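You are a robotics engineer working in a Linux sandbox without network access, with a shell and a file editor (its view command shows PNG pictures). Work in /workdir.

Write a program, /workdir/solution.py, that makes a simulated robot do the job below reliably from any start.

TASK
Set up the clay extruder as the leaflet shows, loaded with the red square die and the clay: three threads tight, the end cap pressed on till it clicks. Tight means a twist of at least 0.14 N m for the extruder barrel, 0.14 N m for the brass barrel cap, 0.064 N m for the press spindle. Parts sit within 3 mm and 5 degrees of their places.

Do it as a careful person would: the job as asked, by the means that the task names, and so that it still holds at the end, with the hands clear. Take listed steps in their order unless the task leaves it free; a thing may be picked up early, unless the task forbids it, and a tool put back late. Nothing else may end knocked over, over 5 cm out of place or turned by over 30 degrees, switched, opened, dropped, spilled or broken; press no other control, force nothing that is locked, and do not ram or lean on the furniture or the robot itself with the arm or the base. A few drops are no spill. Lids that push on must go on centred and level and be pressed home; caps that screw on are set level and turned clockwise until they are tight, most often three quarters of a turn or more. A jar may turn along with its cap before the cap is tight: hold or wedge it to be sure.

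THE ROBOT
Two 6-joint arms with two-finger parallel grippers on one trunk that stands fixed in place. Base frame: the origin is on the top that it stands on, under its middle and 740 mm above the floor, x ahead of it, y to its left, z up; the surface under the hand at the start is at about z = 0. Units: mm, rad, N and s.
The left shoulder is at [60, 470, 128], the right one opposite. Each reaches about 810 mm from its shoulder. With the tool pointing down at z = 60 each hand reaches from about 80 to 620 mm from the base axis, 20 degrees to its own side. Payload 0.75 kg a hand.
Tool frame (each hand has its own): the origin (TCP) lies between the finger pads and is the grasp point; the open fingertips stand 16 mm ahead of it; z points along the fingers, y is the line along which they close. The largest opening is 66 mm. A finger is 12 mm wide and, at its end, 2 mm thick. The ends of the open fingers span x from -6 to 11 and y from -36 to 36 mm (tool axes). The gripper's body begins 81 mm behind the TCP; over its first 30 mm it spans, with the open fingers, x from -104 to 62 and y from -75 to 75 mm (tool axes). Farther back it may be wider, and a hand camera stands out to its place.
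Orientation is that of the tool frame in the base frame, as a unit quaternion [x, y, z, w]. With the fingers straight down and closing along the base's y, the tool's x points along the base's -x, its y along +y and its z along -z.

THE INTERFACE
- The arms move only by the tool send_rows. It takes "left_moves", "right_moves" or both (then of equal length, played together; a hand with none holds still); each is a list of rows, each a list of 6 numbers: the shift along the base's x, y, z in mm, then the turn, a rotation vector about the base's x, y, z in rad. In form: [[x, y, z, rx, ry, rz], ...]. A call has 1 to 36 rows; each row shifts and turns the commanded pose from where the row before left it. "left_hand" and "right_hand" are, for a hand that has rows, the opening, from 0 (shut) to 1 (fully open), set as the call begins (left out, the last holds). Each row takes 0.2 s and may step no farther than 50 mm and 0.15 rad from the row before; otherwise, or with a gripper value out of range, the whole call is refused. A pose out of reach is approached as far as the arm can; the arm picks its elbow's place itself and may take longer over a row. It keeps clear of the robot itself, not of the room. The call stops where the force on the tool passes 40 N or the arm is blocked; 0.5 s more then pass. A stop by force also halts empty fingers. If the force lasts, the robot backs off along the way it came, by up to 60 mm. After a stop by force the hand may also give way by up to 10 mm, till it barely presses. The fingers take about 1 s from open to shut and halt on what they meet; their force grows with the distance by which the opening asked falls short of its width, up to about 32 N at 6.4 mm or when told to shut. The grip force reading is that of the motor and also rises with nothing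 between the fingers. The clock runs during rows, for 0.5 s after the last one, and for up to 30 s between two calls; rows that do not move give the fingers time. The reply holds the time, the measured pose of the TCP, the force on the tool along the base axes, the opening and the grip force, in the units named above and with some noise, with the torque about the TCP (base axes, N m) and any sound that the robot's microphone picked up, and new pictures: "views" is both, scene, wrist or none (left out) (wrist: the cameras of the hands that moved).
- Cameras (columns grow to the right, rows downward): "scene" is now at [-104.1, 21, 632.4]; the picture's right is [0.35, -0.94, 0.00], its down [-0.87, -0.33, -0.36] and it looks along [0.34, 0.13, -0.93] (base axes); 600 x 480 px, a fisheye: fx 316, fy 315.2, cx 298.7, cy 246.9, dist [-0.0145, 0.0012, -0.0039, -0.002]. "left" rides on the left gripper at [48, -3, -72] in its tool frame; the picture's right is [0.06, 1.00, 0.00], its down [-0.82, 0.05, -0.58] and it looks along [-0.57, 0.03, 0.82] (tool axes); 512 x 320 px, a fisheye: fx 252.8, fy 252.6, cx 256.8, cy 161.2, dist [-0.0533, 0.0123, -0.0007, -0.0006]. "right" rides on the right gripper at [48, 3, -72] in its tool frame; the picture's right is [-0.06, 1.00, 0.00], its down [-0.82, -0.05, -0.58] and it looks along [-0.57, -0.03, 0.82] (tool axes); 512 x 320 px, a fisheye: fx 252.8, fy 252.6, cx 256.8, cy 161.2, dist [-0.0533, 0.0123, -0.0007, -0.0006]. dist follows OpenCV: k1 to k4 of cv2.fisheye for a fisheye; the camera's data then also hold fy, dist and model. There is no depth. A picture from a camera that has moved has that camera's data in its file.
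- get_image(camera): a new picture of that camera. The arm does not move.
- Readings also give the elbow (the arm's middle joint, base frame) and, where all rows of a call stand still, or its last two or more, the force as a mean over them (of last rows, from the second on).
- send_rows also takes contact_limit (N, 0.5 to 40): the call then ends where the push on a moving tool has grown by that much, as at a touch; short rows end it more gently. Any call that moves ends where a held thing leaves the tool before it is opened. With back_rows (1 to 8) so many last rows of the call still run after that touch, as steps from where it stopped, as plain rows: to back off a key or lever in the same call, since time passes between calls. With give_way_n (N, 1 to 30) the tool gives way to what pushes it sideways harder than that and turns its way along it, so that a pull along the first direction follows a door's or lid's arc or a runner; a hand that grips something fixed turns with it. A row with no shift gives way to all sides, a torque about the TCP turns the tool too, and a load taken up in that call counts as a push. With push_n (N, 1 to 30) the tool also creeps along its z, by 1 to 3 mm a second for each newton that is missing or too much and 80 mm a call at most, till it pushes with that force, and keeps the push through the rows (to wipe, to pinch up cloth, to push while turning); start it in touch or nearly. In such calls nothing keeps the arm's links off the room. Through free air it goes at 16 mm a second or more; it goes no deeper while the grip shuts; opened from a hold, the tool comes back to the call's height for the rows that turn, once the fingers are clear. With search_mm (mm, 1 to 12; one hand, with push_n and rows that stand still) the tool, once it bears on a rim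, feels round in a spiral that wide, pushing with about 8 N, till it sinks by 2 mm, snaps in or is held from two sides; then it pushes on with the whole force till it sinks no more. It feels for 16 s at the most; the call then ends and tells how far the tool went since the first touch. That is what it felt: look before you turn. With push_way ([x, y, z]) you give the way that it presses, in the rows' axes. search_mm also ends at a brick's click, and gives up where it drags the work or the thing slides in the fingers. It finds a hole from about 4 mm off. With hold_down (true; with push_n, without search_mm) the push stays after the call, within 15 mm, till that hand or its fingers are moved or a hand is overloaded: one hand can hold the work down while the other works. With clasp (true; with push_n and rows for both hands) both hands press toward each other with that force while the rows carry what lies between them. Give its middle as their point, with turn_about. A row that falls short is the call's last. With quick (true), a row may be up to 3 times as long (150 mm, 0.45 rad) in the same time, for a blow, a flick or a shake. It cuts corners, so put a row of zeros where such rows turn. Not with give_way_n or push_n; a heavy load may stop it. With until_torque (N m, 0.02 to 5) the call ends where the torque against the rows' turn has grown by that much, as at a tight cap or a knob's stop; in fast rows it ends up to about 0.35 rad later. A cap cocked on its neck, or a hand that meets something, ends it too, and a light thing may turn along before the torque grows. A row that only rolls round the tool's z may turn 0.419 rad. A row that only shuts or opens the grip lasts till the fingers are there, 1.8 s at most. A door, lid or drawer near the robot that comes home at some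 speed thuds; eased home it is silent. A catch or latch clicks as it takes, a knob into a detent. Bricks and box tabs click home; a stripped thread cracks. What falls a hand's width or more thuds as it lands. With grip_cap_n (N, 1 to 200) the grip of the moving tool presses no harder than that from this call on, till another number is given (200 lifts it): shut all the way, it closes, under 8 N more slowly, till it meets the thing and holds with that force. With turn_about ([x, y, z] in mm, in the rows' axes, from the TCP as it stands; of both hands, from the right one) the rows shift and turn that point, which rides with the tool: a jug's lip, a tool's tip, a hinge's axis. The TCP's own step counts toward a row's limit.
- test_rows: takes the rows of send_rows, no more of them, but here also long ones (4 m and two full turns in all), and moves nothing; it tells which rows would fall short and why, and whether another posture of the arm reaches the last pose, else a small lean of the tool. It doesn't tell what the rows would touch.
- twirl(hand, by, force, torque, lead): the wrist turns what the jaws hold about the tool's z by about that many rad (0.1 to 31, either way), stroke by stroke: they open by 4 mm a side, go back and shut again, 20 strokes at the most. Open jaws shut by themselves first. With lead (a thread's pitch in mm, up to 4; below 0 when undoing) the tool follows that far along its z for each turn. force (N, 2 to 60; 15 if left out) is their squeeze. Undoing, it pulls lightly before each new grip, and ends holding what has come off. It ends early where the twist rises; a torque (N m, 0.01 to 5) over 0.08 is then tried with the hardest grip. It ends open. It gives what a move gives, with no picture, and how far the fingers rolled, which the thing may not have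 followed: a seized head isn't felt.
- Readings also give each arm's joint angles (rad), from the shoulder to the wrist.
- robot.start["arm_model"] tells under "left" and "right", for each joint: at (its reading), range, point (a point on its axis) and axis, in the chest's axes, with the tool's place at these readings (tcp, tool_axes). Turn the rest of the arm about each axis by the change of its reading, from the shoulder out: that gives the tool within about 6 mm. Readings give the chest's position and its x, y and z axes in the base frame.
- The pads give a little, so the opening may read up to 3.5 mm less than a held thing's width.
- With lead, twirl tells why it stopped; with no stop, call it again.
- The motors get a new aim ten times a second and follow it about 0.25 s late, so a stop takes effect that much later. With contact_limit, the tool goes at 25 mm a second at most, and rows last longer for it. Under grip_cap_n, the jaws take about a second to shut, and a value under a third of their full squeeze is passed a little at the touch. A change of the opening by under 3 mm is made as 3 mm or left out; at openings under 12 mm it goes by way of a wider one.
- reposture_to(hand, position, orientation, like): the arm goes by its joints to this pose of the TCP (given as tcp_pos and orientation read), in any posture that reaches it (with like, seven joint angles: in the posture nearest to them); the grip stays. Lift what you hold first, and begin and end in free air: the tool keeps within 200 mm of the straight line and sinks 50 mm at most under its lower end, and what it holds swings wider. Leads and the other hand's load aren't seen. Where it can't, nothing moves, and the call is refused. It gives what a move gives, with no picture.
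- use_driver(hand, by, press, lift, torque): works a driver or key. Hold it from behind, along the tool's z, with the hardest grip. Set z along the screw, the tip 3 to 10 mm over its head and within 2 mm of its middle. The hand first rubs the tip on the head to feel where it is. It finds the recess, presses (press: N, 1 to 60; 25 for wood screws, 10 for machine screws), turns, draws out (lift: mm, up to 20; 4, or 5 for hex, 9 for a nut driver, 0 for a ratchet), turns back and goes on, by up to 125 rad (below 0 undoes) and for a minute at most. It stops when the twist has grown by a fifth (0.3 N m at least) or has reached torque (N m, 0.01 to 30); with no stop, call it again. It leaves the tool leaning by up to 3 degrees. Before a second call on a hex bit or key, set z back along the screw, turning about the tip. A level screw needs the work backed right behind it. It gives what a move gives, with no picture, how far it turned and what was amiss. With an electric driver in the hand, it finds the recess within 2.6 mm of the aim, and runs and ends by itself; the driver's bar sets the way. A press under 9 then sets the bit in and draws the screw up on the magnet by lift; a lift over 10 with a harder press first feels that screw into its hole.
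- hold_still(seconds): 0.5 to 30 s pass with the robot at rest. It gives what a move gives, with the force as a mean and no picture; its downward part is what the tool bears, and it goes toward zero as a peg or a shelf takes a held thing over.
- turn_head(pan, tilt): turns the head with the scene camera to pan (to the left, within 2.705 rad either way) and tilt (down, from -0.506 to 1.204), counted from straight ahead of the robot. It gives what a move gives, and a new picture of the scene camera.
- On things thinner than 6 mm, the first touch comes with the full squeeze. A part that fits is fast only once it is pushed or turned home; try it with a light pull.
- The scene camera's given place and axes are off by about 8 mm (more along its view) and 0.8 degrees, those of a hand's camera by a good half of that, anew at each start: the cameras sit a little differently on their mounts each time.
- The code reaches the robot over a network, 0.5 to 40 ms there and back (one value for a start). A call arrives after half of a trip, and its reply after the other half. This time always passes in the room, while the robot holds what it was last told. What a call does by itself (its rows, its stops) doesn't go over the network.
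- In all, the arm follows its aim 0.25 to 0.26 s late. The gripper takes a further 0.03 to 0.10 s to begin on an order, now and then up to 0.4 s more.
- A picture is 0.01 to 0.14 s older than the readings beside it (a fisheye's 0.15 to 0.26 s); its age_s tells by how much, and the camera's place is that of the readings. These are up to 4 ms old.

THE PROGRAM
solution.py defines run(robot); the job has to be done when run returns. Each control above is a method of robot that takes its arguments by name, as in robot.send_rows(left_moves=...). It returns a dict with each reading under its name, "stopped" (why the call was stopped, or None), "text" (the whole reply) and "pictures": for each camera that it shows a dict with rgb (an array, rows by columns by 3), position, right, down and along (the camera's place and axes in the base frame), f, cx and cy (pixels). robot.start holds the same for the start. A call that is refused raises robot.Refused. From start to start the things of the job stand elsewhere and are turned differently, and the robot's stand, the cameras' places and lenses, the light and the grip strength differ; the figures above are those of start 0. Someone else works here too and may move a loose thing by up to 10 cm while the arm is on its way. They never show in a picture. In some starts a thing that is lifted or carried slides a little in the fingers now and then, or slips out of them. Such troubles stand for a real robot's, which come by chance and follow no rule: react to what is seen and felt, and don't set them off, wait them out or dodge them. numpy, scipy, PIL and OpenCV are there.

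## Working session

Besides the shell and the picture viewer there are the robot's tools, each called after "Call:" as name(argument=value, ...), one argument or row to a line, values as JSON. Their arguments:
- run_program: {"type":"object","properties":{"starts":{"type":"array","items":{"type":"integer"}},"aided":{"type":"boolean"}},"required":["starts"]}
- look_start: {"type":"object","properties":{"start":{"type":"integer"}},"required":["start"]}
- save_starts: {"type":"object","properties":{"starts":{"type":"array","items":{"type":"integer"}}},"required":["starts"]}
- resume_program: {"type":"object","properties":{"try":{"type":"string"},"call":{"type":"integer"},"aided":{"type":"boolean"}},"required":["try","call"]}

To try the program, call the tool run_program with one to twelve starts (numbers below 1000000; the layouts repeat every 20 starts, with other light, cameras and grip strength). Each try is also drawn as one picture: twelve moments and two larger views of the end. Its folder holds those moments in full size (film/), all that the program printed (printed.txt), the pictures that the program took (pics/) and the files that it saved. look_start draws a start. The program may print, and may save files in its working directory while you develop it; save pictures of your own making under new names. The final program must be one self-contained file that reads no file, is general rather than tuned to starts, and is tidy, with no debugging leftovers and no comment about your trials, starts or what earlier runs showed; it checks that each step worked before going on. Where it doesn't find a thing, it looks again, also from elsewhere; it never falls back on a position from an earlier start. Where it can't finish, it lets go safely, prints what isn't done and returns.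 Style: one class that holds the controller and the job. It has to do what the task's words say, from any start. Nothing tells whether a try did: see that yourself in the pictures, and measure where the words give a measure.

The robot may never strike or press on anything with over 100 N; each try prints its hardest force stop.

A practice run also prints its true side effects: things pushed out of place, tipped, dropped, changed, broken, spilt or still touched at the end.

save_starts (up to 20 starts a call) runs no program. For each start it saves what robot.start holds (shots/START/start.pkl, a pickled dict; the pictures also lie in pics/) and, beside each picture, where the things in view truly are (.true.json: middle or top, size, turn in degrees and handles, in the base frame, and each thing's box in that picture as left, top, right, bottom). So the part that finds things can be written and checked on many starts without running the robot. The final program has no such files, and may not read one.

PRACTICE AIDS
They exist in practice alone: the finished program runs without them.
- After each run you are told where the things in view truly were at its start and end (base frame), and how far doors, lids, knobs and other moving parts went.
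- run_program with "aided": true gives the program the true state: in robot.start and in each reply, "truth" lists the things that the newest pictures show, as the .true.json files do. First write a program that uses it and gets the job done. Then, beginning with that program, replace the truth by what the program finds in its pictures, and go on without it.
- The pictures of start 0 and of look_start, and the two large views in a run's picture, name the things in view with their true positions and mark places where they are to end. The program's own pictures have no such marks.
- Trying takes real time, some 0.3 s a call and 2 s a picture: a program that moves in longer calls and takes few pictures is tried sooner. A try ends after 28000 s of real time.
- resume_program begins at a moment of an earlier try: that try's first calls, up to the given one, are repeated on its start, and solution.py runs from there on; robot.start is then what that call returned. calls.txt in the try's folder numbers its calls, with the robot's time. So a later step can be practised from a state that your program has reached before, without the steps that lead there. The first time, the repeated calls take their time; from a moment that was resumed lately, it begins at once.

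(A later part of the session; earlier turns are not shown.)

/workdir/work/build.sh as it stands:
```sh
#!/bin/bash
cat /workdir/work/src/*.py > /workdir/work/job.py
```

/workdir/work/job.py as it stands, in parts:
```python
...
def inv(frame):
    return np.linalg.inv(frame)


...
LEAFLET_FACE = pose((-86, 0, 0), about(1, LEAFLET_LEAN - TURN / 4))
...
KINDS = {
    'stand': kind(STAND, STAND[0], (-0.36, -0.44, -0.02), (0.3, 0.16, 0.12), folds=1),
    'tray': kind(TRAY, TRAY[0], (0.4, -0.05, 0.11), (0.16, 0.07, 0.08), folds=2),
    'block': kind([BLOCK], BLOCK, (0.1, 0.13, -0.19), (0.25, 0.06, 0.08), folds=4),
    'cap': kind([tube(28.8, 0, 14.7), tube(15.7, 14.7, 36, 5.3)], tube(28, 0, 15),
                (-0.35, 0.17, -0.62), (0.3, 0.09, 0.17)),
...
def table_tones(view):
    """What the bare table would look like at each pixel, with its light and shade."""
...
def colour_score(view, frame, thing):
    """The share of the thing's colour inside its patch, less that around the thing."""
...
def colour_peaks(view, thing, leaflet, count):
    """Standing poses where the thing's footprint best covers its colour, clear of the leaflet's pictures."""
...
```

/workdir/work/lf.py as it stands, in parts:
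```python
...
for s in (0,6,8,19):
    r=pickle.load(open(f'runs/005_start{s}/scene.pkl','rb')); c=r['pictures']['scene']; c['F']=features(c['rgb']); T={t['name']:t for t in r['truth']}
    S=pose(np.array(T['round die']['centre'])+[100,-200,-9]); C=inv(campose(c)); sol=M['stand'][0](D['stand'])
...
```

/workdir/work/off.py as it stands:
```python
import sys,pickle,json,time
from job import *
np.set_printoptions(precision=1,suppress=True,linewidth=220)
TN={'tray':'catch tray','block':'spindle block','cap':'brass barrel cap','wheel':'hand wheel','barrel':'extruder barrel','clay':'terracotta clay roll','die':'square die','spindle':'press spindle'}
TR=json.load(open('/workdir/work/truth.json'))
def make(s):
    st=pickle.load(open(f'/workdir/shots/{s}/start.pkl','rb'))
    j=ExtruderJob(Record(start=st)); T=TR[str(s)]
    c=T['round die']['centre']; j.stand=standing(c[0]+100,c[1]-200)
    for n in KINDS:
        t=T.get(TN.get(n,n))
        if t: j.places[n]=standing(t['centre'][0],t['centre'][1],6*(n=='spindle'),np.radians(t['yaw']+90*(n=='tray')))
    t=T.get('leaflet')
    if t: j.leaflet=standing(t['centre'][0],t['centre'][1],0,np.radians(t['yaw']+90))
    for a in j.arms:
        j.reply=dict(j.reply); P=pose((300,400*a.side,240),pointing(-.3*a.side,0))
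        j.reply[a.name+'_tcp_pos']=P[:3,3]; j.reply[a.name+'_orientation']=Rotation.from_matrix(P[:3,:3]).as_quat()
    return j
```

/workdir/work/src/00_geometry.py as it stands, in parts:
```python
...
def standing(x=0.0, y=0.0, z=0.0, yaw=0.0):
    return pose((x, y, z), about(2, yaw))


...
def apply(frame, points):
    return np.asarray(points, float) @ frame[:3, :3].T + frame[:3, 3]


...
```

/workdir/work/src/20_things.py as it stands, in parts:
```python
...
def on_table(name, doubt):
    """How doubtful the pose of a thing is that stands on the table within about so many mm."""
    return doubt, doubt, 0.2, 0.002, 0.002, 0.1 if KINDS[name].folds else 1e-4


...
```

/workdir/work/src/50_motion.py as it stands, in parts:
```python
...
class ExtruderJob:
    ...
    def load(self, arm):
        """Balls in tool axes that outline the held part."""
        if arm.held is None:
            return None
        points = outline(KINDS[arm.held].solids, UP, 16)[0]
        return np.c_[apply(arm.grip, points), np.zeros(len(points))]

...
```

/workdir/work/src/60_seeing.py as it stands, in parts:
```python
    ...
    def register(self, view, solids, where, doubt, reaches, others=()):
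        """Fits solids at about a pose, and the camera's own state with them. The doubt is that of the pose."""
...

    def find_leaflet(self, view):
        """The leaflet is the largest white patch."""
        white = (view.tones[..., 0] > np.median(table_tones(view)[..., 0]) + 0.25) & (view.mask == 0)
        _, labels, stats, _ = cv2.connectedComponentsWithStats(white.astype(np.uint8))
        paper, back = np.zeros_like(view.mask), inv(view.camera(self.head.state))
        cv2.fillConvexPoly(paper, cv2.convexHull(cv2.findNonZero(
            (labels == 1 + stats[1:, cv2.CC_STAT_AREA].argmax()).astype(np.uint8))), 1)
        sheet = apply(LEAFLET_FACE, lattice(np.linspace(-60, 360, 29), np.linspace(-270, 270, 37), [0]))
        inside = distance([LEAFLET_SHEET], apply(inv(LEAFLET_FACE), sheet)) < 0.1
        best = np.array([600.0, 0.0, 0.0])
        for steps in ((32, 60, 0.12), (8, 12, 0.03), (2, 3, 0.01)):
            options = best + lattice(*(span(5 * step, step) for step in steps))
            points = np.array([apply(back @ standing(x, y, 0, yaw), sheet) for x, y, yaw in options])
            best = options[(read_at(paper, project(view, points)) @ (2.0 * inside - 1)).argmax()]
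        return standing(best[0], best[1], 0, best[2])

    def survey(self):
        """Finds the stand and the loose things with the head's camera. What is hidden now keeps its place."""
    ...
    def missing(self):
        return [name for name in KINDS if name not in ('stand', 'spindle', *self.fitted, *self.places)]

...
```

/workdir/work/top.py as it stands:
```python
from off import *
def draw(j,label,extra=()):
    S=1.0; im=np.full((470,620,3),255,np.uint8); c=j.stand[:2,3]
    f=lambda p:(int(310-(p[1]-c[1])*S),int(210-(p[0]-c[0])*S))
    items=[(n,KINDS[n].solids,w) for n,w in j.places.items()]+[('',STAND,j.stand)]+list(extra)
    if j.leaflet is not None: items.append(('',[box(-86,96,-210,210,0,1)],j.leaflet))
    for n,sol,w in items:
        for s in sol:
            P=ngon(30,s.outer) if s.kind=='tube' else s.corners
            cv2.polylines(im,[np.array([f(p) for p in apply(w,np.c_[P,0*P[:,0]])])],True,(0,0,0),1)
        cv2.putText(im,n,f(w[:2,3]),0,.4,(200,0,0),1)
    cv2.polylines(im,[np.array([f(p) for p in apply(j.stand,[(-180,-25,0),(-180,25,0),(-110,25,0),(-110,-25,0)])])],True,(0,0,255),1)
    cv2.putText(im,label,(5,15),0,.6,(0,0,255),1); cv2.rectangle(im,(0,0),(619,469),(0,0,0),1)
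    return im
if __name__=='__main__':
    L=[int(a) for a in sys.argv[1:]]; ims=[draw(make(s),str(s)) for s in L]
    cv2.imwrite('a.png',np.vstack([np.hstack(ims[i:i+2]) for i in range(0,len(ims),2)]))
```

Call:
run_program(
  starts=[21,22,23,25,27,29,30,31,32,34,35,37],
  aided=true,
)

```text
start 21: the program ran to its end; ended at 12 s after 10 calls; force stops 0; side effects: none; picture: runs/025_start21/film.png
truly, at the start (base frame, mm): catch tray middle [144.0, 117.0, 9.0], turned 73.0 degrees; square die middle [208.0, -134.0, 9.0], turned -69.0 degrees; terracotta clay roll middle [415.0, 202.0, 25.0], turned -61.0 degrees; piston middle [442.0, 137.0, 16.0], turned 45.0 degrees; hand wheel middle [484.0, -289.0, 7.0], turned 161.0 degrees; extruder barrel middle [341.0, 272.0, 44.0], turned 76.0 degrees; brass barrel cap middle [147.0, -333.0, 18.0], turned 125.0 degrees; press spindle middle [445.0, -102.0, 51.0], turned -84.0 degrees; end cap middle [126.0, -131.0, 8.0], turned -121.0 degrees; round die middle [250.0, 180.0, 9.0], turned -90.0 degrees; spindle block middle [445.0, -102.0, 16.0], turned -84.0 degrees; leaflet middle [626.0, 91.0, 133.0], turned -91.0 degrees; triangle die middle [250.0, 320.0, 9.0], turned -90.0 degrees
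truly, at the end (base frame, mm): catch tray middle [144.0, 117.0, 9.0], turned 73.0 degrees; square die middle [208.0, -134.0, 9.0], turned -69.0 degrees; terracotta clay roll middle [415.0, 202.0, 25.0], turned -61.0 degrees; piston middle [442.0, 137.0, 16.0], turned 45.0 degrees; hand wheel middle [484.0, -289.0, 7.0], turned 161.0 degrees; extruder barrel middle [341.0, 272.0, 44.0], turned 76.0 degrees; brass barrel cap middle [147.0, -333.0, 18.0], turned 125.0 degrees; press spindle middle [445.0, -102.0, 51.0], turned -84.0 degrees; end cap middle [126.0, -131.0, 8.0], turned -121.0 degrees; triangle die middle [250.0, 320.0, 9.0], turned -90.0 degrees; round die middle [250.0, 180.0, 9.0], turned -90.0 degrees; spindle block middle [445.0, -102.0, 16.0], turned -84.0 degrees

start 22: the program ran to its end; ended at 10 s after 10 calls; force stops 0; side effects: none; picture: runs/025_start22/film.png
truly, at the start (base frame, mm): catch tray middle [206.0, -172.0, 9.0], turned -8.0 degrees; square die middle [271.0, 28.0, 9.0], turned 152.0 degrees; terracotta clay roll middle [454.0, 225.0, 25.0], turned 162.0 degrees; piston middle [68.0, -163.0, 16.0], turned -148.0 degrees; hand wheel middle [335.0, -472.0, 7.0], turned 95.0 degrees; extruder barrel middle [322.0, 112.0, 44.0], turned -39.0 degrees; brass barrel cap middle [343.0, -271.0, 18.0], turned 112.0 degrees; press spindle middle [308.0, -178.0, 51.0], turned -67.0 degrees; end cap middle [482.0, -386.0, 8.0], turned -137.0 degrees; triangle die middle [250.0, 270.0, 9.0], turned -90.0 degrees; spindle block middle [308.0, -178.0, 16.0], turned -67.0 degrees; celadon glaze jar middle [710.0, 430.0, 43.0], turned -110.0 degrees; round die middle [250.0, 130.0, 9.0], turned -90.0 degrees
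truly, at the end (base frame, mm): catch tray middle [206.0, -172.0, 9.0], turned -8.0 degrees; square die middle [271.0, 28.0, 9.0], turned 152.0 degrees; terracotta clay roll middle [454.0, 225.0, 25.0], turned 162.0 degrees; piston middle [68.0, -163.0, 16.0], turned -148.0 degrees; hand wheel middle [335.0, -472.0, 7.0], turned 95.0 degrees; extruder barrel middle [322.0, 112.0, 44.0], turned -39.0 degrees; brass barrel cap middle [343.0, -271.0, 18.0], turned 112.0 degrees; press spindle middle [308.0, -178.0, 51.0], turned -67.0 degrees; end cap middle [482.0, -386.0, 8.0], turned -137.0 degrees; triangle die middle [250.0, 270.0, 9.0], turned -90.0 degrees; spindle block middle [308.0, -178.0, 16.0], turned -67.0 degrees; round die middle [250.0, 130.0, 9.0], turned -90.0 degrees

start 23: the program ran to its end; ended at 13 s after 10 calls; force stops 0; side effects: none; picture: runs/025_start23/film.png
truly, at the start (base frame, mm): catch tray middle [188.0, 175.0, 9.0], turned 18.0 degrees; square die middle [391.0, 212.0, 9.0], turned -61.0 degrees; terracotta clay roll middle [454.0, 61.0, 25.0], turned 78.0 degrees; piston middle [169.0, -58.0, 16.0], turned 50.0 degrees; hand wheel middle [490.0, -275.0, 7.0], turned -99.0 degrees; extruder barrel middle [454.0, 408.0, 44.0], turned 38.0 degrees; brass barrel cap middle [141.0, -322.0, 18.0], turned -40.0 degrees; press spindle middle [400.0, -35.0, 51.0], turned -120.0 degrees; end cap middle [436.0, -165.0, 8.0], turned -2.0 degrees; spindle block middle [400.0, -35.0, 16.0], turned -120.0 degrees; round die middle [250.0, 280.0, 9.0], turned -90.0 degrees; leaflet middle [639.0, 129.0, 133.0], turned -88.0 degrees
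truly, at the end (base frame, mm): catch tray middle [188.0, 175.0, 9.0], turned 18.0 degrees; square die middle [391.0, 212.0, 9.0], turned -61.0 degrees; terracotta clay roll middle [454.0, 61.0, 25.0], turned 78.0 degrees; piston middle [169.0, -58.0, 16.0], turned 50.0 degrees; hand wheel middle [490.0, -275.0, 7.0], turned -99.0 degrees; extruder barrel middle [454.0, 408.0, 44.0], turned 38.0 degrees; brass barrel cap middle [141.0, -322.0, 18.0], turned -40.0 degrees; press spindle middle [400.0, -35.0, 51.0], turned -120.0 degrees; end cap middle [436.0, -165.0, 8.0], turned -2.0 degrees; triangle die middle [250.0, 420.0, 9.0], turned -90.0 degrees; round die middle [250.0, 280.0, 9.0], turned -90.0 degrees; spindle block middle [400.0, -35.0, 16.0], turned -120.0 degrees

start 25: the program ran to its end; ended at 12 s after 10 calls; force stops 0; side effects: none; picture: runs/025_start25/film.png
truly, at the start (base frame, mm): catch tray middle [397.0, 241.0, 9.0], turned -27.0 degrees; square die middle [171.0, -46.0, 9.0], turned 99.0 degrees; terracotta clay roll middle [341.0, 54.0, 25.0], turned 77.0 degrees; piston middle [233.0, -316.0, 16.0], turned 40.0 degrees; hand wheel middle [274.0, -409.0, 7.0], turned -162.0 degrees; extruder barrel middle [442.0, -84.0, 44.0], turned 119.0 degrees; brass barrel cap middle [156.0, -170.0, 18.0], turned -123.0 degrees; press spindle middle [337.0, -193.0, 51.0], turned -64.0 degrees; end cap middle [456.0, 47.0, 8.0], turned -168.0 degrees; spindle block middle [337.0, -193.0, 16.0], turned -64.0 degrees; round die middle [250.0, 130.0, 9.0], turned -90.0 degrees; triangle die middle [250.0, 270.0, 9.0], turned -90.0 degrees; leaflet middle [626.0, 39.0, 133.0], turned -99.0 degrees
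truly, at the end (base frame, mm): catch tray middle [397.0, 241.0, 9.0], turned -27.0 degrees; square die middle [171.0, -46.0, 9.0], turned 99.0 degrees; terracotta clay roll middle [341.0, 54.0, 25.0], turned 77.0 degrees; piston middle [233.0, -316.0, 16.0], turned 40.0 degrees; hand wheel middle [274.0, -409.0, 7.0], turned -162.0 degrees; extruder barrel middle [442.0, -84.0, 44.0], turned 119.0 degrees; brass barrel cap middle [156.0, -170.0, 18.0], turned -123.0 degrees; press spindle middle [337.0, -193.0, 51.0], turned -64.0 degrees; end cap middle [456.0, 47.0, 8.0], turned -168.0 degrees; triangle die middle [250.0, 270.0, 9.0], turned -90.0 degrees; spindle block middle [337.0, -193.0, 16.0], turned -64.0 degrees; round die middle [250.0, 130.0, 9.0], turned -90.0 degrees

start 27: the program ran to its end; ended at 12 s after 10 calls; force stops 0; side effects: none; picture: runs/025_start27/film.png
truly, at the start (base frame, mm): catch tray middle [174.0, 62.0, 9.0], turned -178.0 degrees; square die middle [402.0, 356.0, 9.0], turned 36.0 degrees; terracotta clay roll middle [397.0, 125.0, 25.0], turned -157.0 degrees; piston middle [186.0, -129.0, 16.0], turned -165.0 degrees; hand wheel middle [457.0, -395.0, 7.0], turned 28.0 degrees; extruder barrel middle [314.0, 100.0, 44.0], turned -104.0 degrees; brass barrel cap middle [59.0, -165.0, 18.0], turned -163.0 degrees; press spindle middle [396.0, -166.0, 51.0], turned -88.0 degrees; end cap middle [288.0, -199.0, 8.0], turned -21.0 degrees; spindle block middle [396.0, -166.0, 16.0], turned -88.0 degrees; round die middle [250.0, 180.0, 9.0], turned -90.0 degrees; leaflet middle [584.0, -104.0, 133.0], turned -86.0 degrees; triangle die middle [250.0, 320.0, 9.0], turned -90.0 degrees
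truly, at the end (base frame, mm): catch tray middle [174.0, 62.0, 9.0], turned -178.0 degrees; square die middle [402.0, 356.0, 9.0], turned 36.0 degrees; terracotta clay roll middle [397.0, 125.0, 25.0], turned -157.0 degrees; piston middle [186.0, -129.0, 16.0], turned -165.0 degrees; hand wheel middle [457.0, -395.0, 7.0], turned 28.0 degrees; extruder barrel middle [314.0, 100.0, 44.0], turned -104.0 degrees; brass barrel cap middle [59.0, -165.0, 18.0], turned -163.0 degrees; press spindle middle [396.0, -166.0, 51.0], turned -88.0 degrees; end cap middle [288.0, -199.0, 8.0], turned -21.0 degrees; triangle die middle [250.0, 320.0, 9.0], turned -90.0 degrees; round die middle [250.0, 180.0, 9.0], turned -90.0 degrees; spindle block middle [396.0, -166.0, 16.0], turned -88.0 degrees; leaflet middle [584.0, -104.0, 133.0], turned -86.0 degrees

start 29: the program ran to its end; ended at 12 s after 10 calls; force stops 0; side effects: none; picture: runs/025_start29/film.png
truly, at the start (base frame, mm): catch tray middle [359.0, 196.0, 9.0], turned -113.0 degrees; square die middle [255.0, 424.0, 9.0], turned 168.0 degrees; terracotta clay roll middle [114.0, 295.0, 25.0], turned 95.0 degrees; piston middle [136.0, 184.0, 16.0], turned 70.0 degrees; hand wheel middle [335.0, -240.0, 7.0], turned 127.0 degrees; extruder barrel middle [405.0, -74.0, 44.0], turned 157.0 degrees; brass barrel cap middle [112.0, 46.0, 18.0], turned 95.0 degrees; press spindle middle [237.0, -155.0, 51.0], turned -110.0 degrees; end cap middle [232.0, -228.0, 8.0], turned -55.0 degrees; round die middle [200.0, 230.0, 9.0], turned -90.0 degrees; spindle block middle [237.0, -155.0, 16.0], turned -110.0 degrees; leaflet middle [577.0, -66.0, 133.0], turned -93.0 degrees; triangle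 die middle [200.0, 370.0, 9.0], turned -90.0 degrees
truly, at the end (base frame, mm): catch tray middle [359.0, 196.0, 9.0], turned -113.0 degrees; square die middle [255.0, 424.0, 9.0], turned 168.0 degrees; terracotta clay roll middle [114.0, 295.0, 25.0], turned 95.0 degrees; piston middle [136.0, 184.0, 16.0], turned 70.0 degrees; hand wheel middle [335.0, -240.0, 7.0], turned 127.0 degrees; extruder barrel middle [405.0, -74.0, 44.0], turned 157.0 degrees; brass barrel cap middle [112.0, 46.0, 18.0], turned 95.0 degrees; press spindle middle [237.0, -155.0, 51.0], turned -110.0 degrees; end cap middle [232.0, -228.0, 8.0], turned -55.0 degrees; triangle die middle [200.0, 370.0, 9.0], turned -90.0 degrees; round die middle [200.0, 230.0, 9.0], turned -90.0 degrees; spindle block middle [237.0, -155.0, 16.0], turned -110.0 degrees; celadon glaze jar middle [660.0, 530.0, 43.0], turned -110.0 degrees

start 30: the program ran to its end; ended at 12 s after 10 calls; force stops 0; side effects: none; picture: runs/025_start30/film.png
truly, at the start (base frame, mm): catch tray middle [433.0, -44.0, 9.0], turned 164.0 degrees; square die middle [160.0, 245.0, 9.0], turned -97.0 degrees; terracotta clay roll middle [437.0, 242.0, 25.0], turned 41.0 degrees; piston middle [452.0, 115.0, 16.0], turned 172.0 degrees; hand wheel middle [118.0, -123.0, 7.0], turned 128.0 degrees; extruder barrel middle [298.0, 159.0, 44.0], turned -73.0 degrees; brass barrel cap middle [415.0, -299.0, 18.0], turned 70.0 degrees; press spindle middle [290.0, -155.0, 51.0], turned -77.0 degrees; end cap middle [167.0, -21.0, 8.0], turned -100.0 degrees; spindle block middle [290.0, -155.0, 16.0], turned -77.0 degrees; round die middle [250.0, 230.0, 9.0], turned -90.0 degrees; leaflet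 middle [662.0, 25.0, 133.0], turned -89.0 degrees; triangle die middle [250.0, 370.0, 9.0], turned -90.0 degrees
truly, at the end (base frame, mm): catch tray middle [433.0, -44.0, 9.0], turned 164.0 degrees; square die middle [160.0, 245.0, 9.0], turned -97.0 degrees; terracotta clay roll middle [437.0, 242.0, 25.0], turned 41.0 degrees; piston middle [452.0, 115.0, 16.0], turned 172.0 degrees; hand wheel middle [118.0, -123.0, 7.0], turned 128.0 degrees; extruder barrel middle [298.0, 159.0, 44.0], turned -73.0 degrees; brass barrel cap middle [415.0, -299.0, 18.0], turned 70.0 degrees; press spindle middle [290.0, -155.0, 51.0], turned -77.0 degrees; end cap middle [167.0, -21.0, 8.0], turned -100.0 degrees; triangle die middle [250.0, 370.0, 9.0], turned -90.0 degrees; round die middle [250.0, 230.0, 9.0], turned -90.0 degrees; spindle block middle [290.0, -155.0, 16.0], turned -77.0 degrees

start 31: the program ran to its end; ended at 12 s after 10 calls; force stops 0; side effects: none; picture: runs/025_start31/film.png
truly, at the start (base frame, mm): catch tray middle [353.0, 241.0, 9.0], turned 28.0 degrees; square die middle [-24.0, 240.0, 9.0], turned 99.0 degrees; terracotta clay roll middle [246.0, 207.0, 25.0], turned 28.0 degrees; piston middle [104.0, -8.0, 16.0], turned -1.0 degrees; hand wheel middle [253.0, -281.0, 7.0], turned 177.0 degrees; extruder barrel middle [363.0, 75.0, 44.0], turned 175.0 degrees; brass barrel cap middle [97.0, -231.0, 18.0], turned -121.0 degrees; press spindle middle [302.0, -98.0, 51.0], turned -102.0 degrees; end cap middle [278.0, -12.0, 8.0], turned 173.0 degrees; spindle block middle [302.0, -98.0, 16.0], turned -102.0 degrees; leaflet middle [530.0, 61.0, 133.0], turned -88.0 degrees; round die middle [150.0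, 280.0, 9.0], turned -90.0 degrees; triangle die middle [150.0, 420.0, 9.0], turned -90.0 degrees
truly, at the end (base frame, mm): catch tray middle [353.0, 241.0, 9.0], turned 28.0 degrees; square die middle [-24.0, 240.0, 9.0], turned 99.0 degrees; terracotta clay roll middle [246.0, 207.0, 25.0], turned 28.0 degrees; piston middle [104.0, -8.0, 16.0], turned -1.0 degrees; hand wheel middle [253.0, -281.0, 7.0], turned 177.0 degrees; extruder barrel middle [363.0, 75.0, 44.0], turned 175.0 degrees; brass barrel cap middle [97.0, -231.0, 18.0], turned -121.0 degrees; press spindle middle [302.0, -98.0, 51.0], turned -102.0 degrees; end cap middle [278.0, -12.0, 8.0], turned 173.0 degrees; triangle die middle [150.0, 420.0, 9.0], turned -90.0 degrees; round die middle [150.0, 280.0, 9.0], turned -90.0 degrees; spindle block middle [302.0, -98.0, 16.0], turned -102.0 degrees; celadon glaze jar middle [610.0, 580.0, 43.0], turned -110.0 degrees; leaflet middle [530.0, 61.0, 133.0], turned -88.0 degrees

start 32: the program ran to its end; ended at 12 s after 10 calls; force stops 0; side effects: none; picture: runs/025_start32/film.png
truly, at the start (base frame, mm): catch tray middle [198.0, 175.0, 9.0], turned -89.0 degrees; square die middle [-26.0, 134.0, 9.0], turned -45.0 degrees; terracotta clay roll middle [368.0, 217.0, 25.0], turned 88.0 degrees; piston middle [335.0, -210.0, 16.0], turned 96.0 degrees; hand wheel middle [382.0, -100.0, 7.0], turned -177.0 degrees; extruder barrel middle [73.0, 98.0, 44.0], turned 97.0 degrees; brass barrel cap middle [40.0, -250.0, 18.0], turned 80.0 degrees; press spindle middle [185.0, -84.0, 51.0], turned -102.0 degrees; end cap middle [191.0, -328.0, 8.0], turned -41.0 degrees; leaflet middle [503.0, 179.0, 133.0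], turned -88.0 degrees; spindle block middle [185.0, -84.0, 16.0], turned -102.0 degrees; round die middle [150.0, 280.0, 9.0], turned -90.0 degrees; triangle die middle [150.0, 420.0, 9.0], turned -90.0 degrees
truly, at the end (base frame, mm): catch tray middle [198.0, 175.0, 9.0], turned -89.0 degrees; square die middle [-26.0, 134.0, 9.0], turned -45.0 degrees; terracotta clay roll middle [368.0, 217.0, 25.0], turned 88.0 degrees; piston middle [335.0, -210.0, 16.0], turned 96.0 degrees; hand wheel middle [382.0, -100.0, 7.0], turned -177.0 degrees; extruder barrel middle [73.0, 98.0, 44.0], turned 97.0 degrees; brass barrel cap middle [40.0, -250.0, 18.0], turned 80.0 degrees; press spindle middle [185.0, -84.0, 51.0], turned -102.0 degrees; end cap middle [191.0, -328.0, 8.0], turned -41.0 degrees; triangle die middle [150.0, 420.0, 9.0], turned -90.0 degrees; round die middle [150.0, 280.0, 9.0], turned -90.0 degrees; leaflet middle [503.0, 179.0, 133.0], turned -88.0 degrees; spindle block middle [185.0, -84.0, 16.0], turned -102.0 degrees; celadon glaze jar middle [610.0, 580.0, 43.0], turned -110.0 degrees

start 34: the program ran to its end; ended at 13 s after 10 calls; force stops 0; side effects: none; picture: runs/025_start34/film.png
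truly, at the start (base frame, mm): catch tray middle [427.0, 250.0, 9.0], turned -118.0 degrees; square die middle [310.0, 288.0, 9.0], turned 111.0 degrees; terracotta clay roll middle [88.0, 303.0, 25.0], turned -44.0 degrees; piston middle [132.0, 144.0, 16.0], turned -58.0 degrees; hand wheel middle [278.0, -322.0, 7.0], turned -15.0 degrees; extruder barrel middle [468.0, 75.0, 44.0], turned -144.0 degrees; brass barrel cap middle [433.0, -257.0, 18.0], turned 149.0 degrees; press spindle middle [400.0, -46.0, 51.0], turned -97.0 degrees; end cap middle [315.0, -9.0, 8.0], turned 141.0 degrees; spindle block middle [400.0, -46.0, 16.0], turned -97.0 degrees; round die middle [250.0, 280.0, 9.0], turned -90.0 degrees; leaflet middle [630.0, 66.0, 133.0], turned -93.0 degrees; triangle die middle [250.0, 420.0, 9.0], turned -90.0 degrees
truly, at the end (base frame, mm): catch tray middle [427.0, 250.0, 9.0], turned -118.0 degrees; square die middle [310.0, 288.0, 9.0], turned 111.0 degrees; terracotta clay roll middle [88.0, 303.0, 25.0], turned -44.0 degrees; piston middle [132.0, 144.0, 16.0], turned -58.0 degrees; hand wheel middle [278.0, -322.0, 7.0], turned -15.0 degrees; extruder barrel middle [468.0, 75.0, 44.0], turned -144.0 degrees; brass barrel cap middle [433.0, -257.0, 18.0], turned 149.0 degrees; press spindle middle [400.0, -46.0, 51.0], turned -97.0 degrees; end cap middle [315.0, -9.0, 8.0], turned 141.0 degrees; triangle die middle [250.0, 420.0, 9.0], turned -90.0 degrees; round die middle [250.0, 280.0, 9.0], turned -90.0 degrees; spindle block middle [400.0, -46.0, 16.0], turned -97.0 degrees

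start 35: the program ran to its end; ended at 11 s after 10 calls; force stops 0; side effects: none; picture: runs/025_start35/film.png
truly, at the start (base frame, mm): catch tray middle [378.0, 391.0, 9.0], turned 99.0 degrees; square die middle [232.0, -94.0, 9.0], turned 53.0 degrees; terracotta clay roll middle [268.0, 257.0, 25.0], turned -159.0 degrees; piston middle [382.0, 109.0, 16.0], turned 4.0 degrees; hand wheel middle [253.0, -252.0, 7.0], turned -5.0 degrees; extruder barrel middle [-24.0, 122.0, 44.0], turned -60.0 degrees; brass barrel cap middle [278.0, 150.0, 18.0], turned -42.0 degrees; press spindle middle [372.0, -97.0, 51.0], turned -87.0 degrees; end cap middle [146.0, -39.0, 8.0], turned 58.0 degrees; spindle block middle [372.0, -97.0, 16.0], turned -87.0 degrees; round die middle [200.0, 230.0, 9.0], turned -90.0 degrees; triangle die middle [200.0, 370.0, 9.0], turned -90.0 degrees; leaflet middle [560.0, 61.0, 133.0], turned -91.0 degrees; celadon glaze jar middle [660.0, 530.0, 43.0], turned -110.0 degrees
truly, at the end (base frame, mm): catch tray middle [378.0, 391.0, 9.0], turned 99.0 degrees; square die middle [232.0, -94.0, 9.0], turned 53.0 degrees; terracotta clay roll middle [268.0, 257.0, 25.0], turned -159.0 degrees; piston middle [382.0, 109.0, 16.0], turned 4.0 degrees; hand wheel middle [253.0, -252.0, 7.0], turned -5.0 degrees; extruder barrel middle [-24.0, 122.0, 44.0], turned -60.0 degrees; brass barrel cap middle [278.0, 150.0, 18.0], turned -42.0 degrees; press spindle middle [372.0, -97.0, 51.0], turned -87.0 degrees; end cap middle [146.0, -39.0, 8.0], turned 58.0 degrees; triangle die middle [200.0, 370.0, 9.0], turned -90.0 degrees; round die middle [200.0, 230.0, 9.0], turned -90.0 degrees; spindle block middle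 [372.0, -97.0, 16.0], turned -87.0 degrees; celadon glaze jar middle [660.0, 530.0, 43.0], turned -110.0 degrees; leaflet middle [560.0, 61.0, 133.0], turned -91.0 degrees

start 37: the program ran to its end; ended at 12 s after 10 calls; force stops 0; side effects: none; picture: runs/025_start37/film.png
truly, at the start (base frame, mm): catch tray middle [328.0, 171.0, 9.0], turned 88.0 degrees; square die middle [126.0, 319.0, 9.0], turned 9.0 degrees; terracotta clay roll middle [189.0, 236.0, 25.0], turned -87.0 degrees; piston middle [437.0, 39.0, 16.0], turned 4.0 degrees; hand wheel middle [406.0, -325.0, 7.0], turned 58.0 degrees; extruder barrel middle [448.0, 362.0, 44.0], turned 23.0 degrees; brass barrel cap middle [163.0, -255.0, 18.0], turned 155.0 degrees; press spindle middle [256.0, -25.0, 51.0], turned -92.0 degrees; end cap middle [422.0, -246.0, 8.0], turned -175.0 degrees; spindle block middle [256.0, -25.0, 16.0], turned -92.0 degrees; leaflet middle [600.0, 90.0, 133.0], turned -88.0 degrees; round die middle [250.0, 280.0, 9.0], turned -90.0 degrees; triangle die middle [250.0, 420.0, 9.0], turned -90.0 degrees
truly, at the end (base frame, mm): catch tray middle [328.0, 171.0, 9.0], turned 88.0 degrees; square die middle [126.0, 319.0, 9.0], turned 9.0 degrees; terracotta clay roll middle [189.0, 236.0, 25.0], turned -87.0 degrees; piston middle [437.0, 39.0, 16.0], turned 4.0 degrees; hand wheel middle [406.0, -325.0, 7.0], turned 58.0 degrees; extruder barrel middle [448.0, 362.0, 44.0], turned 23.0 degrees; brass barrel cap middle [163.0, -255.0, 18.0], turned 155.0 degrees; press spindle middle [256.0, -25.0, 51.0], turned -92.0 degrees; end cap middle [422.0, -246.0, 8.0], turned -175.0 degrees; triangle die middle [250.0, 420.0,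 9.0], turned -90.0 degrees; round die middle [250.0, 280.0, 9.0], turned -90.0 degrees; spindle block middle [256.0, -25.0, 16.0], turned -92.0 degrees
```

```bash
cd /workdir/work; export OMP_NUM_THREADS=1 OPENBLAS_NUM_THREADS=1
python - <<'EOF'
s=open('src/60_seeing.py').read(); i=s.index('    def find_leaflet'); k=s.index('        sheet = apply(LEAFLET_FACE')
s=s[:i]+'''    def find_leaflet(self, view):
        """The pose at which the leaflet's sheet best covers what is white."""
        white = view.tones[..., 0] > np.median(table_tones(view)[..., 0]) + 0.25
        paper = np.where(view.mask, 0.4, cv2.morphologyEx(white.astype(np.uint8), cv2.MORPH_CLOSE, np.ones((7, 7))))
        back = inv(view.camera(self.head.state))
'''+s[k:]
open('src/60_seeing.py','w').write(s)
EOF
./build.sh; cat > t_survey.py <<'EOF'
from off import *
import glob,job
class R:
    def __init__(s,st,views): s.start=st; s.views=views
    def turn_head(s,pan,tilt): s.k=[0,.6,-.6].index(pan)%len(s.views); s.n=getattr(s,'n',0)+1; return s.views[s.k][0]
    def get_image(s,**k): return s.views[s.k][1]
class J(ExtruderJob):
    def seek(s,view,name):
        thing=KINDS[name]; t=s.T.get(TN.get(name,name))
        if t and s.stand is not None and DET:
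            c=s.T['round die']['centre']; M=standing(c[0]+100,c[1]-200)@inv(s.stand)
            for peak in colour_peaks(view,thing,s.leaflet,4):
                r=s.register(view,thing.solids,peak,on_table(name,4),(4,3,2,2)); col=colour_score(view,r.frame,thing)
                print('D',s.s,name,int(norm((M@r.pose)[:2,3]-t['centre'][:2])<14),round(r.found,2),round(col,2),round(r.seen),(M@r.pose)[:2,3])
        return super().seek(view,name)
DET=len(sys.argv)>2
def test(f):
    s=int(f.split('start')[1].split('/')[0]); T=TR[str(s%20)]; d=pickle.load(open(f,'rb'))
    if 'scene.pkl' in f:
        st=pickle.load(open(f'/workdir/shots/{s}/start.pkl','rb')); st={**st,**{k:v for k,v in d.items() if k.startswith(('left_','right_'))}}; r=R(st,[(st,d)])
    else: r=R(*d)
    j=J(r); j.T=T; j.s=s; t0=time.time(); j.survey()
    c=T['round die']['centre']; M=standing(c[0]+100,c[1]-200)@inv(j.stand)
    e={n:norm((M@w)[:2,3]-T[TN.get(n,n)]['centre'][:2]) for n,w in j.places.items()}
    print(s,f'{time.time()-t0:.0f}s pans',r.n,'missing',j.missing(),'bad',{n:(M@j.places[n])[:2,3] for n,x in e.items() if x>12},'max %.0f'%max(x for x in e.values() if x<=12),'leaf',(M@j.leaflet)[:2,3]-T['leaflet']['centre'][:2] if 'leaflet' in T else '',flush=True)
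F=sorted(glob.glob('/workdir/runs/005*/scene.pkl')+glob.glob('/workdir/runs/025*/heads.pkl'))
if __name__=='__main__':
    for f in F[int(sys.argv[1])::2]: test(f)
EOF
python t_survey.py 0 d > /tmp/a.txt 2>&1 & python t_survey.py 1 d > /tmp/b.txt 2>&1; wait; cat /tmp/a.txt /tmp/b.txt | grep -v ^D
cat > t_det.py <<'EOF'
import numpy as np,re,collections
G=collections.defaultdict(list)
for l in open('/tmp/a.txt').readlines()+open('/tmp/b.txt').readlines():
    m=re.match(r'D (\d+) (.*?) ([01]) ([\d.]+) (-?[\d.]+) (\d+)',l)
    if m: G[m[2],int(m[3])].append((round(float(m[4])+.6*float(m[5]),2),float(m[4]),float(m[5]),int(m[6]),int(m[1])))
for n in sorted({k[0] for k in G}): print(n,'| good',sorted(G[n,1])[:3],'| bad',sorted([g for g in G[n,0] if g[2]>.2])[::-1][:3])
EOF
python t_det.py
```

```text
0 8s pans 1 missing [] bad {} max 5 leaf [ 9.3 -1.5]
19 7s pans 1 missing [] bad {} max 3 leaf [-0.3 -6.4]
6 8s pans 1 missing [] bad {} max 8 leaf [-2.3 -3. ]
21 8s pans 1 missing [] bad {} max 3 leaf [-2.7 -2.4]
23 9s pans 1 missing [] bad {} max 3 leaf [ 1.  -3.4]
27 9s pans 1 missing [] bad {} max 9 leaf [11.3  2.1]
30 7s pans 1 missing [] bad {} max 4 leaf [2.1 3.1]
32 9s pans 3 missing [] bad {} max 5 leaf [ 6.1 -3.6]
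35 8s pans 1 missing [] bad {} max 7 leaf [9.4 7.7]
13 8s pans 1 missing [] bad {'clay': array([413. , 469.2])} max 6 leaf [-5.8 -5.3]
4 6s pans 1 missing [] bad {} max 8 leaf [ 11.4 -22.7]
8 6s pans 1 missing [] bad {} max 2 leaf [ 0.  -1.3]
22 7s pans 1 missing [] bad {} max 5 leaf 
25 8s pans 1 missing [] bad {} max 4 leaf [ 9.  -1.5]
29 8s pans 1 missing [] bad {} max 2 leaf [4.2 3. ]
31 11s pans 3 missing ['triangle die'] bad {} max 3 leaf [1.6 1.2]
34 7s pans 1 missing [] bad {} max 4 leaf [10.4  3.9]
37 9s pans 1 missing [] bad {} max 4 leaf [-3.6 -0.9]
barrel | good [(0.97, 0.53, 0.74, 53, 34), (1.01, 0.6, 0.68, 41, 25), (1.03, 0.63, 0.66, 51, 23)] | bad [(0.81, 0.58, 0.39, 10, 19), (0.79, 0.5, 0.48, 22, 0), (0.76, 0.33, 0.72, 44, 13)]
block | good [(1.09, 0.92, 0.29, 35, 37), (1.26, 0.88, 0.64, 39, 13), (1.27, 0.9, 0.61, 40, 30)] | bad [(1.02, 0.73, 0.49, 41, 29), (0.92, 0.66, 0.44, 34, 31), (0.9, 0.74, 0.26, 31, 21)]
cap | good [(0.51, 0.29, 0.37, 51, 6), (0.62, 0.41, 0.35, 38, 30), (0.94, 0.6, 0.57, 38, 34)] | bad [(0.69, 0.52, 0.29, 43, 0), (0.66, 0.49, 0.29, 44, 22), (0.66, 0.38, 0.46, 46, 23)]
clay | good [(0.94, 0.63, 0.52, 20, 23), (0.99, 0.65, 0.56, 19, 4), (1.04, 0.69, 0.58, 21, 32)] | bad [(0.83, 0.58, 0.41, 18, 13), (0.81, 0.58, 0.38, 19, 23), (0.77, 0.45, 0.53, 24, 0)]
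die | good [(0.45, 0.34, 0.18, 24, 35), (0.5, 0.36, 0.24, 24, 30), (0.52, 0.38, 0.24, 28, 32)] | bad [(0.54, 0.4, 0.24, 25, 19), (0.53, 0.36, 0.29, 24, 21), (0.52, 0.38, 0.23, 21, 34)]
end cap | good [(1.18, 0.83, 0.58, 10, 13), (1.25, 0.97, 0.47, 8, 22), (1.25, 0.97, 0.47, 9, 37)] | bad []
piston | good [(1.05, 0.8, 0.42, 22, 37), (1.1, 0.76, 0.57, 24, 32), (1.11, 0.8, 0.51, 22, 30)] | bad [(0.79, 0.54, 0.41, 17, 6), (0.77, 0.52, 0.42, 17, 6), (0.72, 0.51, 0.35, 12, 13)]
round die | good [(0.44, 0.33, 0.19, 19, 4), (0.52, 0.35, 0.28, 19, 32), (0.54, 0.4, 0.24, 19, 32)] | bad [(0.44, 0.31, 0.21, 19, 29)]
tray | good [(0.86, 0.45, 0.68, 80, 6), (0.93, 0.52, 0.69, 80, 8), (0.94, 0.51, 0.72, 91, 32)] | bad [(0.81, 0.6, 0.35, 45, 13), (0.74, 0.52, 0.36, 64, 4), (0.68, 0.49, 0.32, 50, 32)]
triangle die | good [(0.31, 0.18, 0.21, 10, 32), (0.39, 0.33, 0.1, 18, 25), (0.42, 0.17, 0.41, 7, 32)] | bad [(0.91, 0.56, 0.59, 13, 8), (0.9, 0.56, 0.57, 17, 22), (0.89, 0.57, 0.53, 17, 30)]
wheel | good [(1.22, 0.75, 0.79, 36, 13), (1.22, 0.76, 0.77, 30, 21), (1.27, 0.79, 0.8, 34, 34)] | bad [(0.77, 0.52, 0.42, 25, 0), (0.74, 0.59, 0.25, 38, 32), (0.74, 0.52, 0.36, 39, 32)]
```

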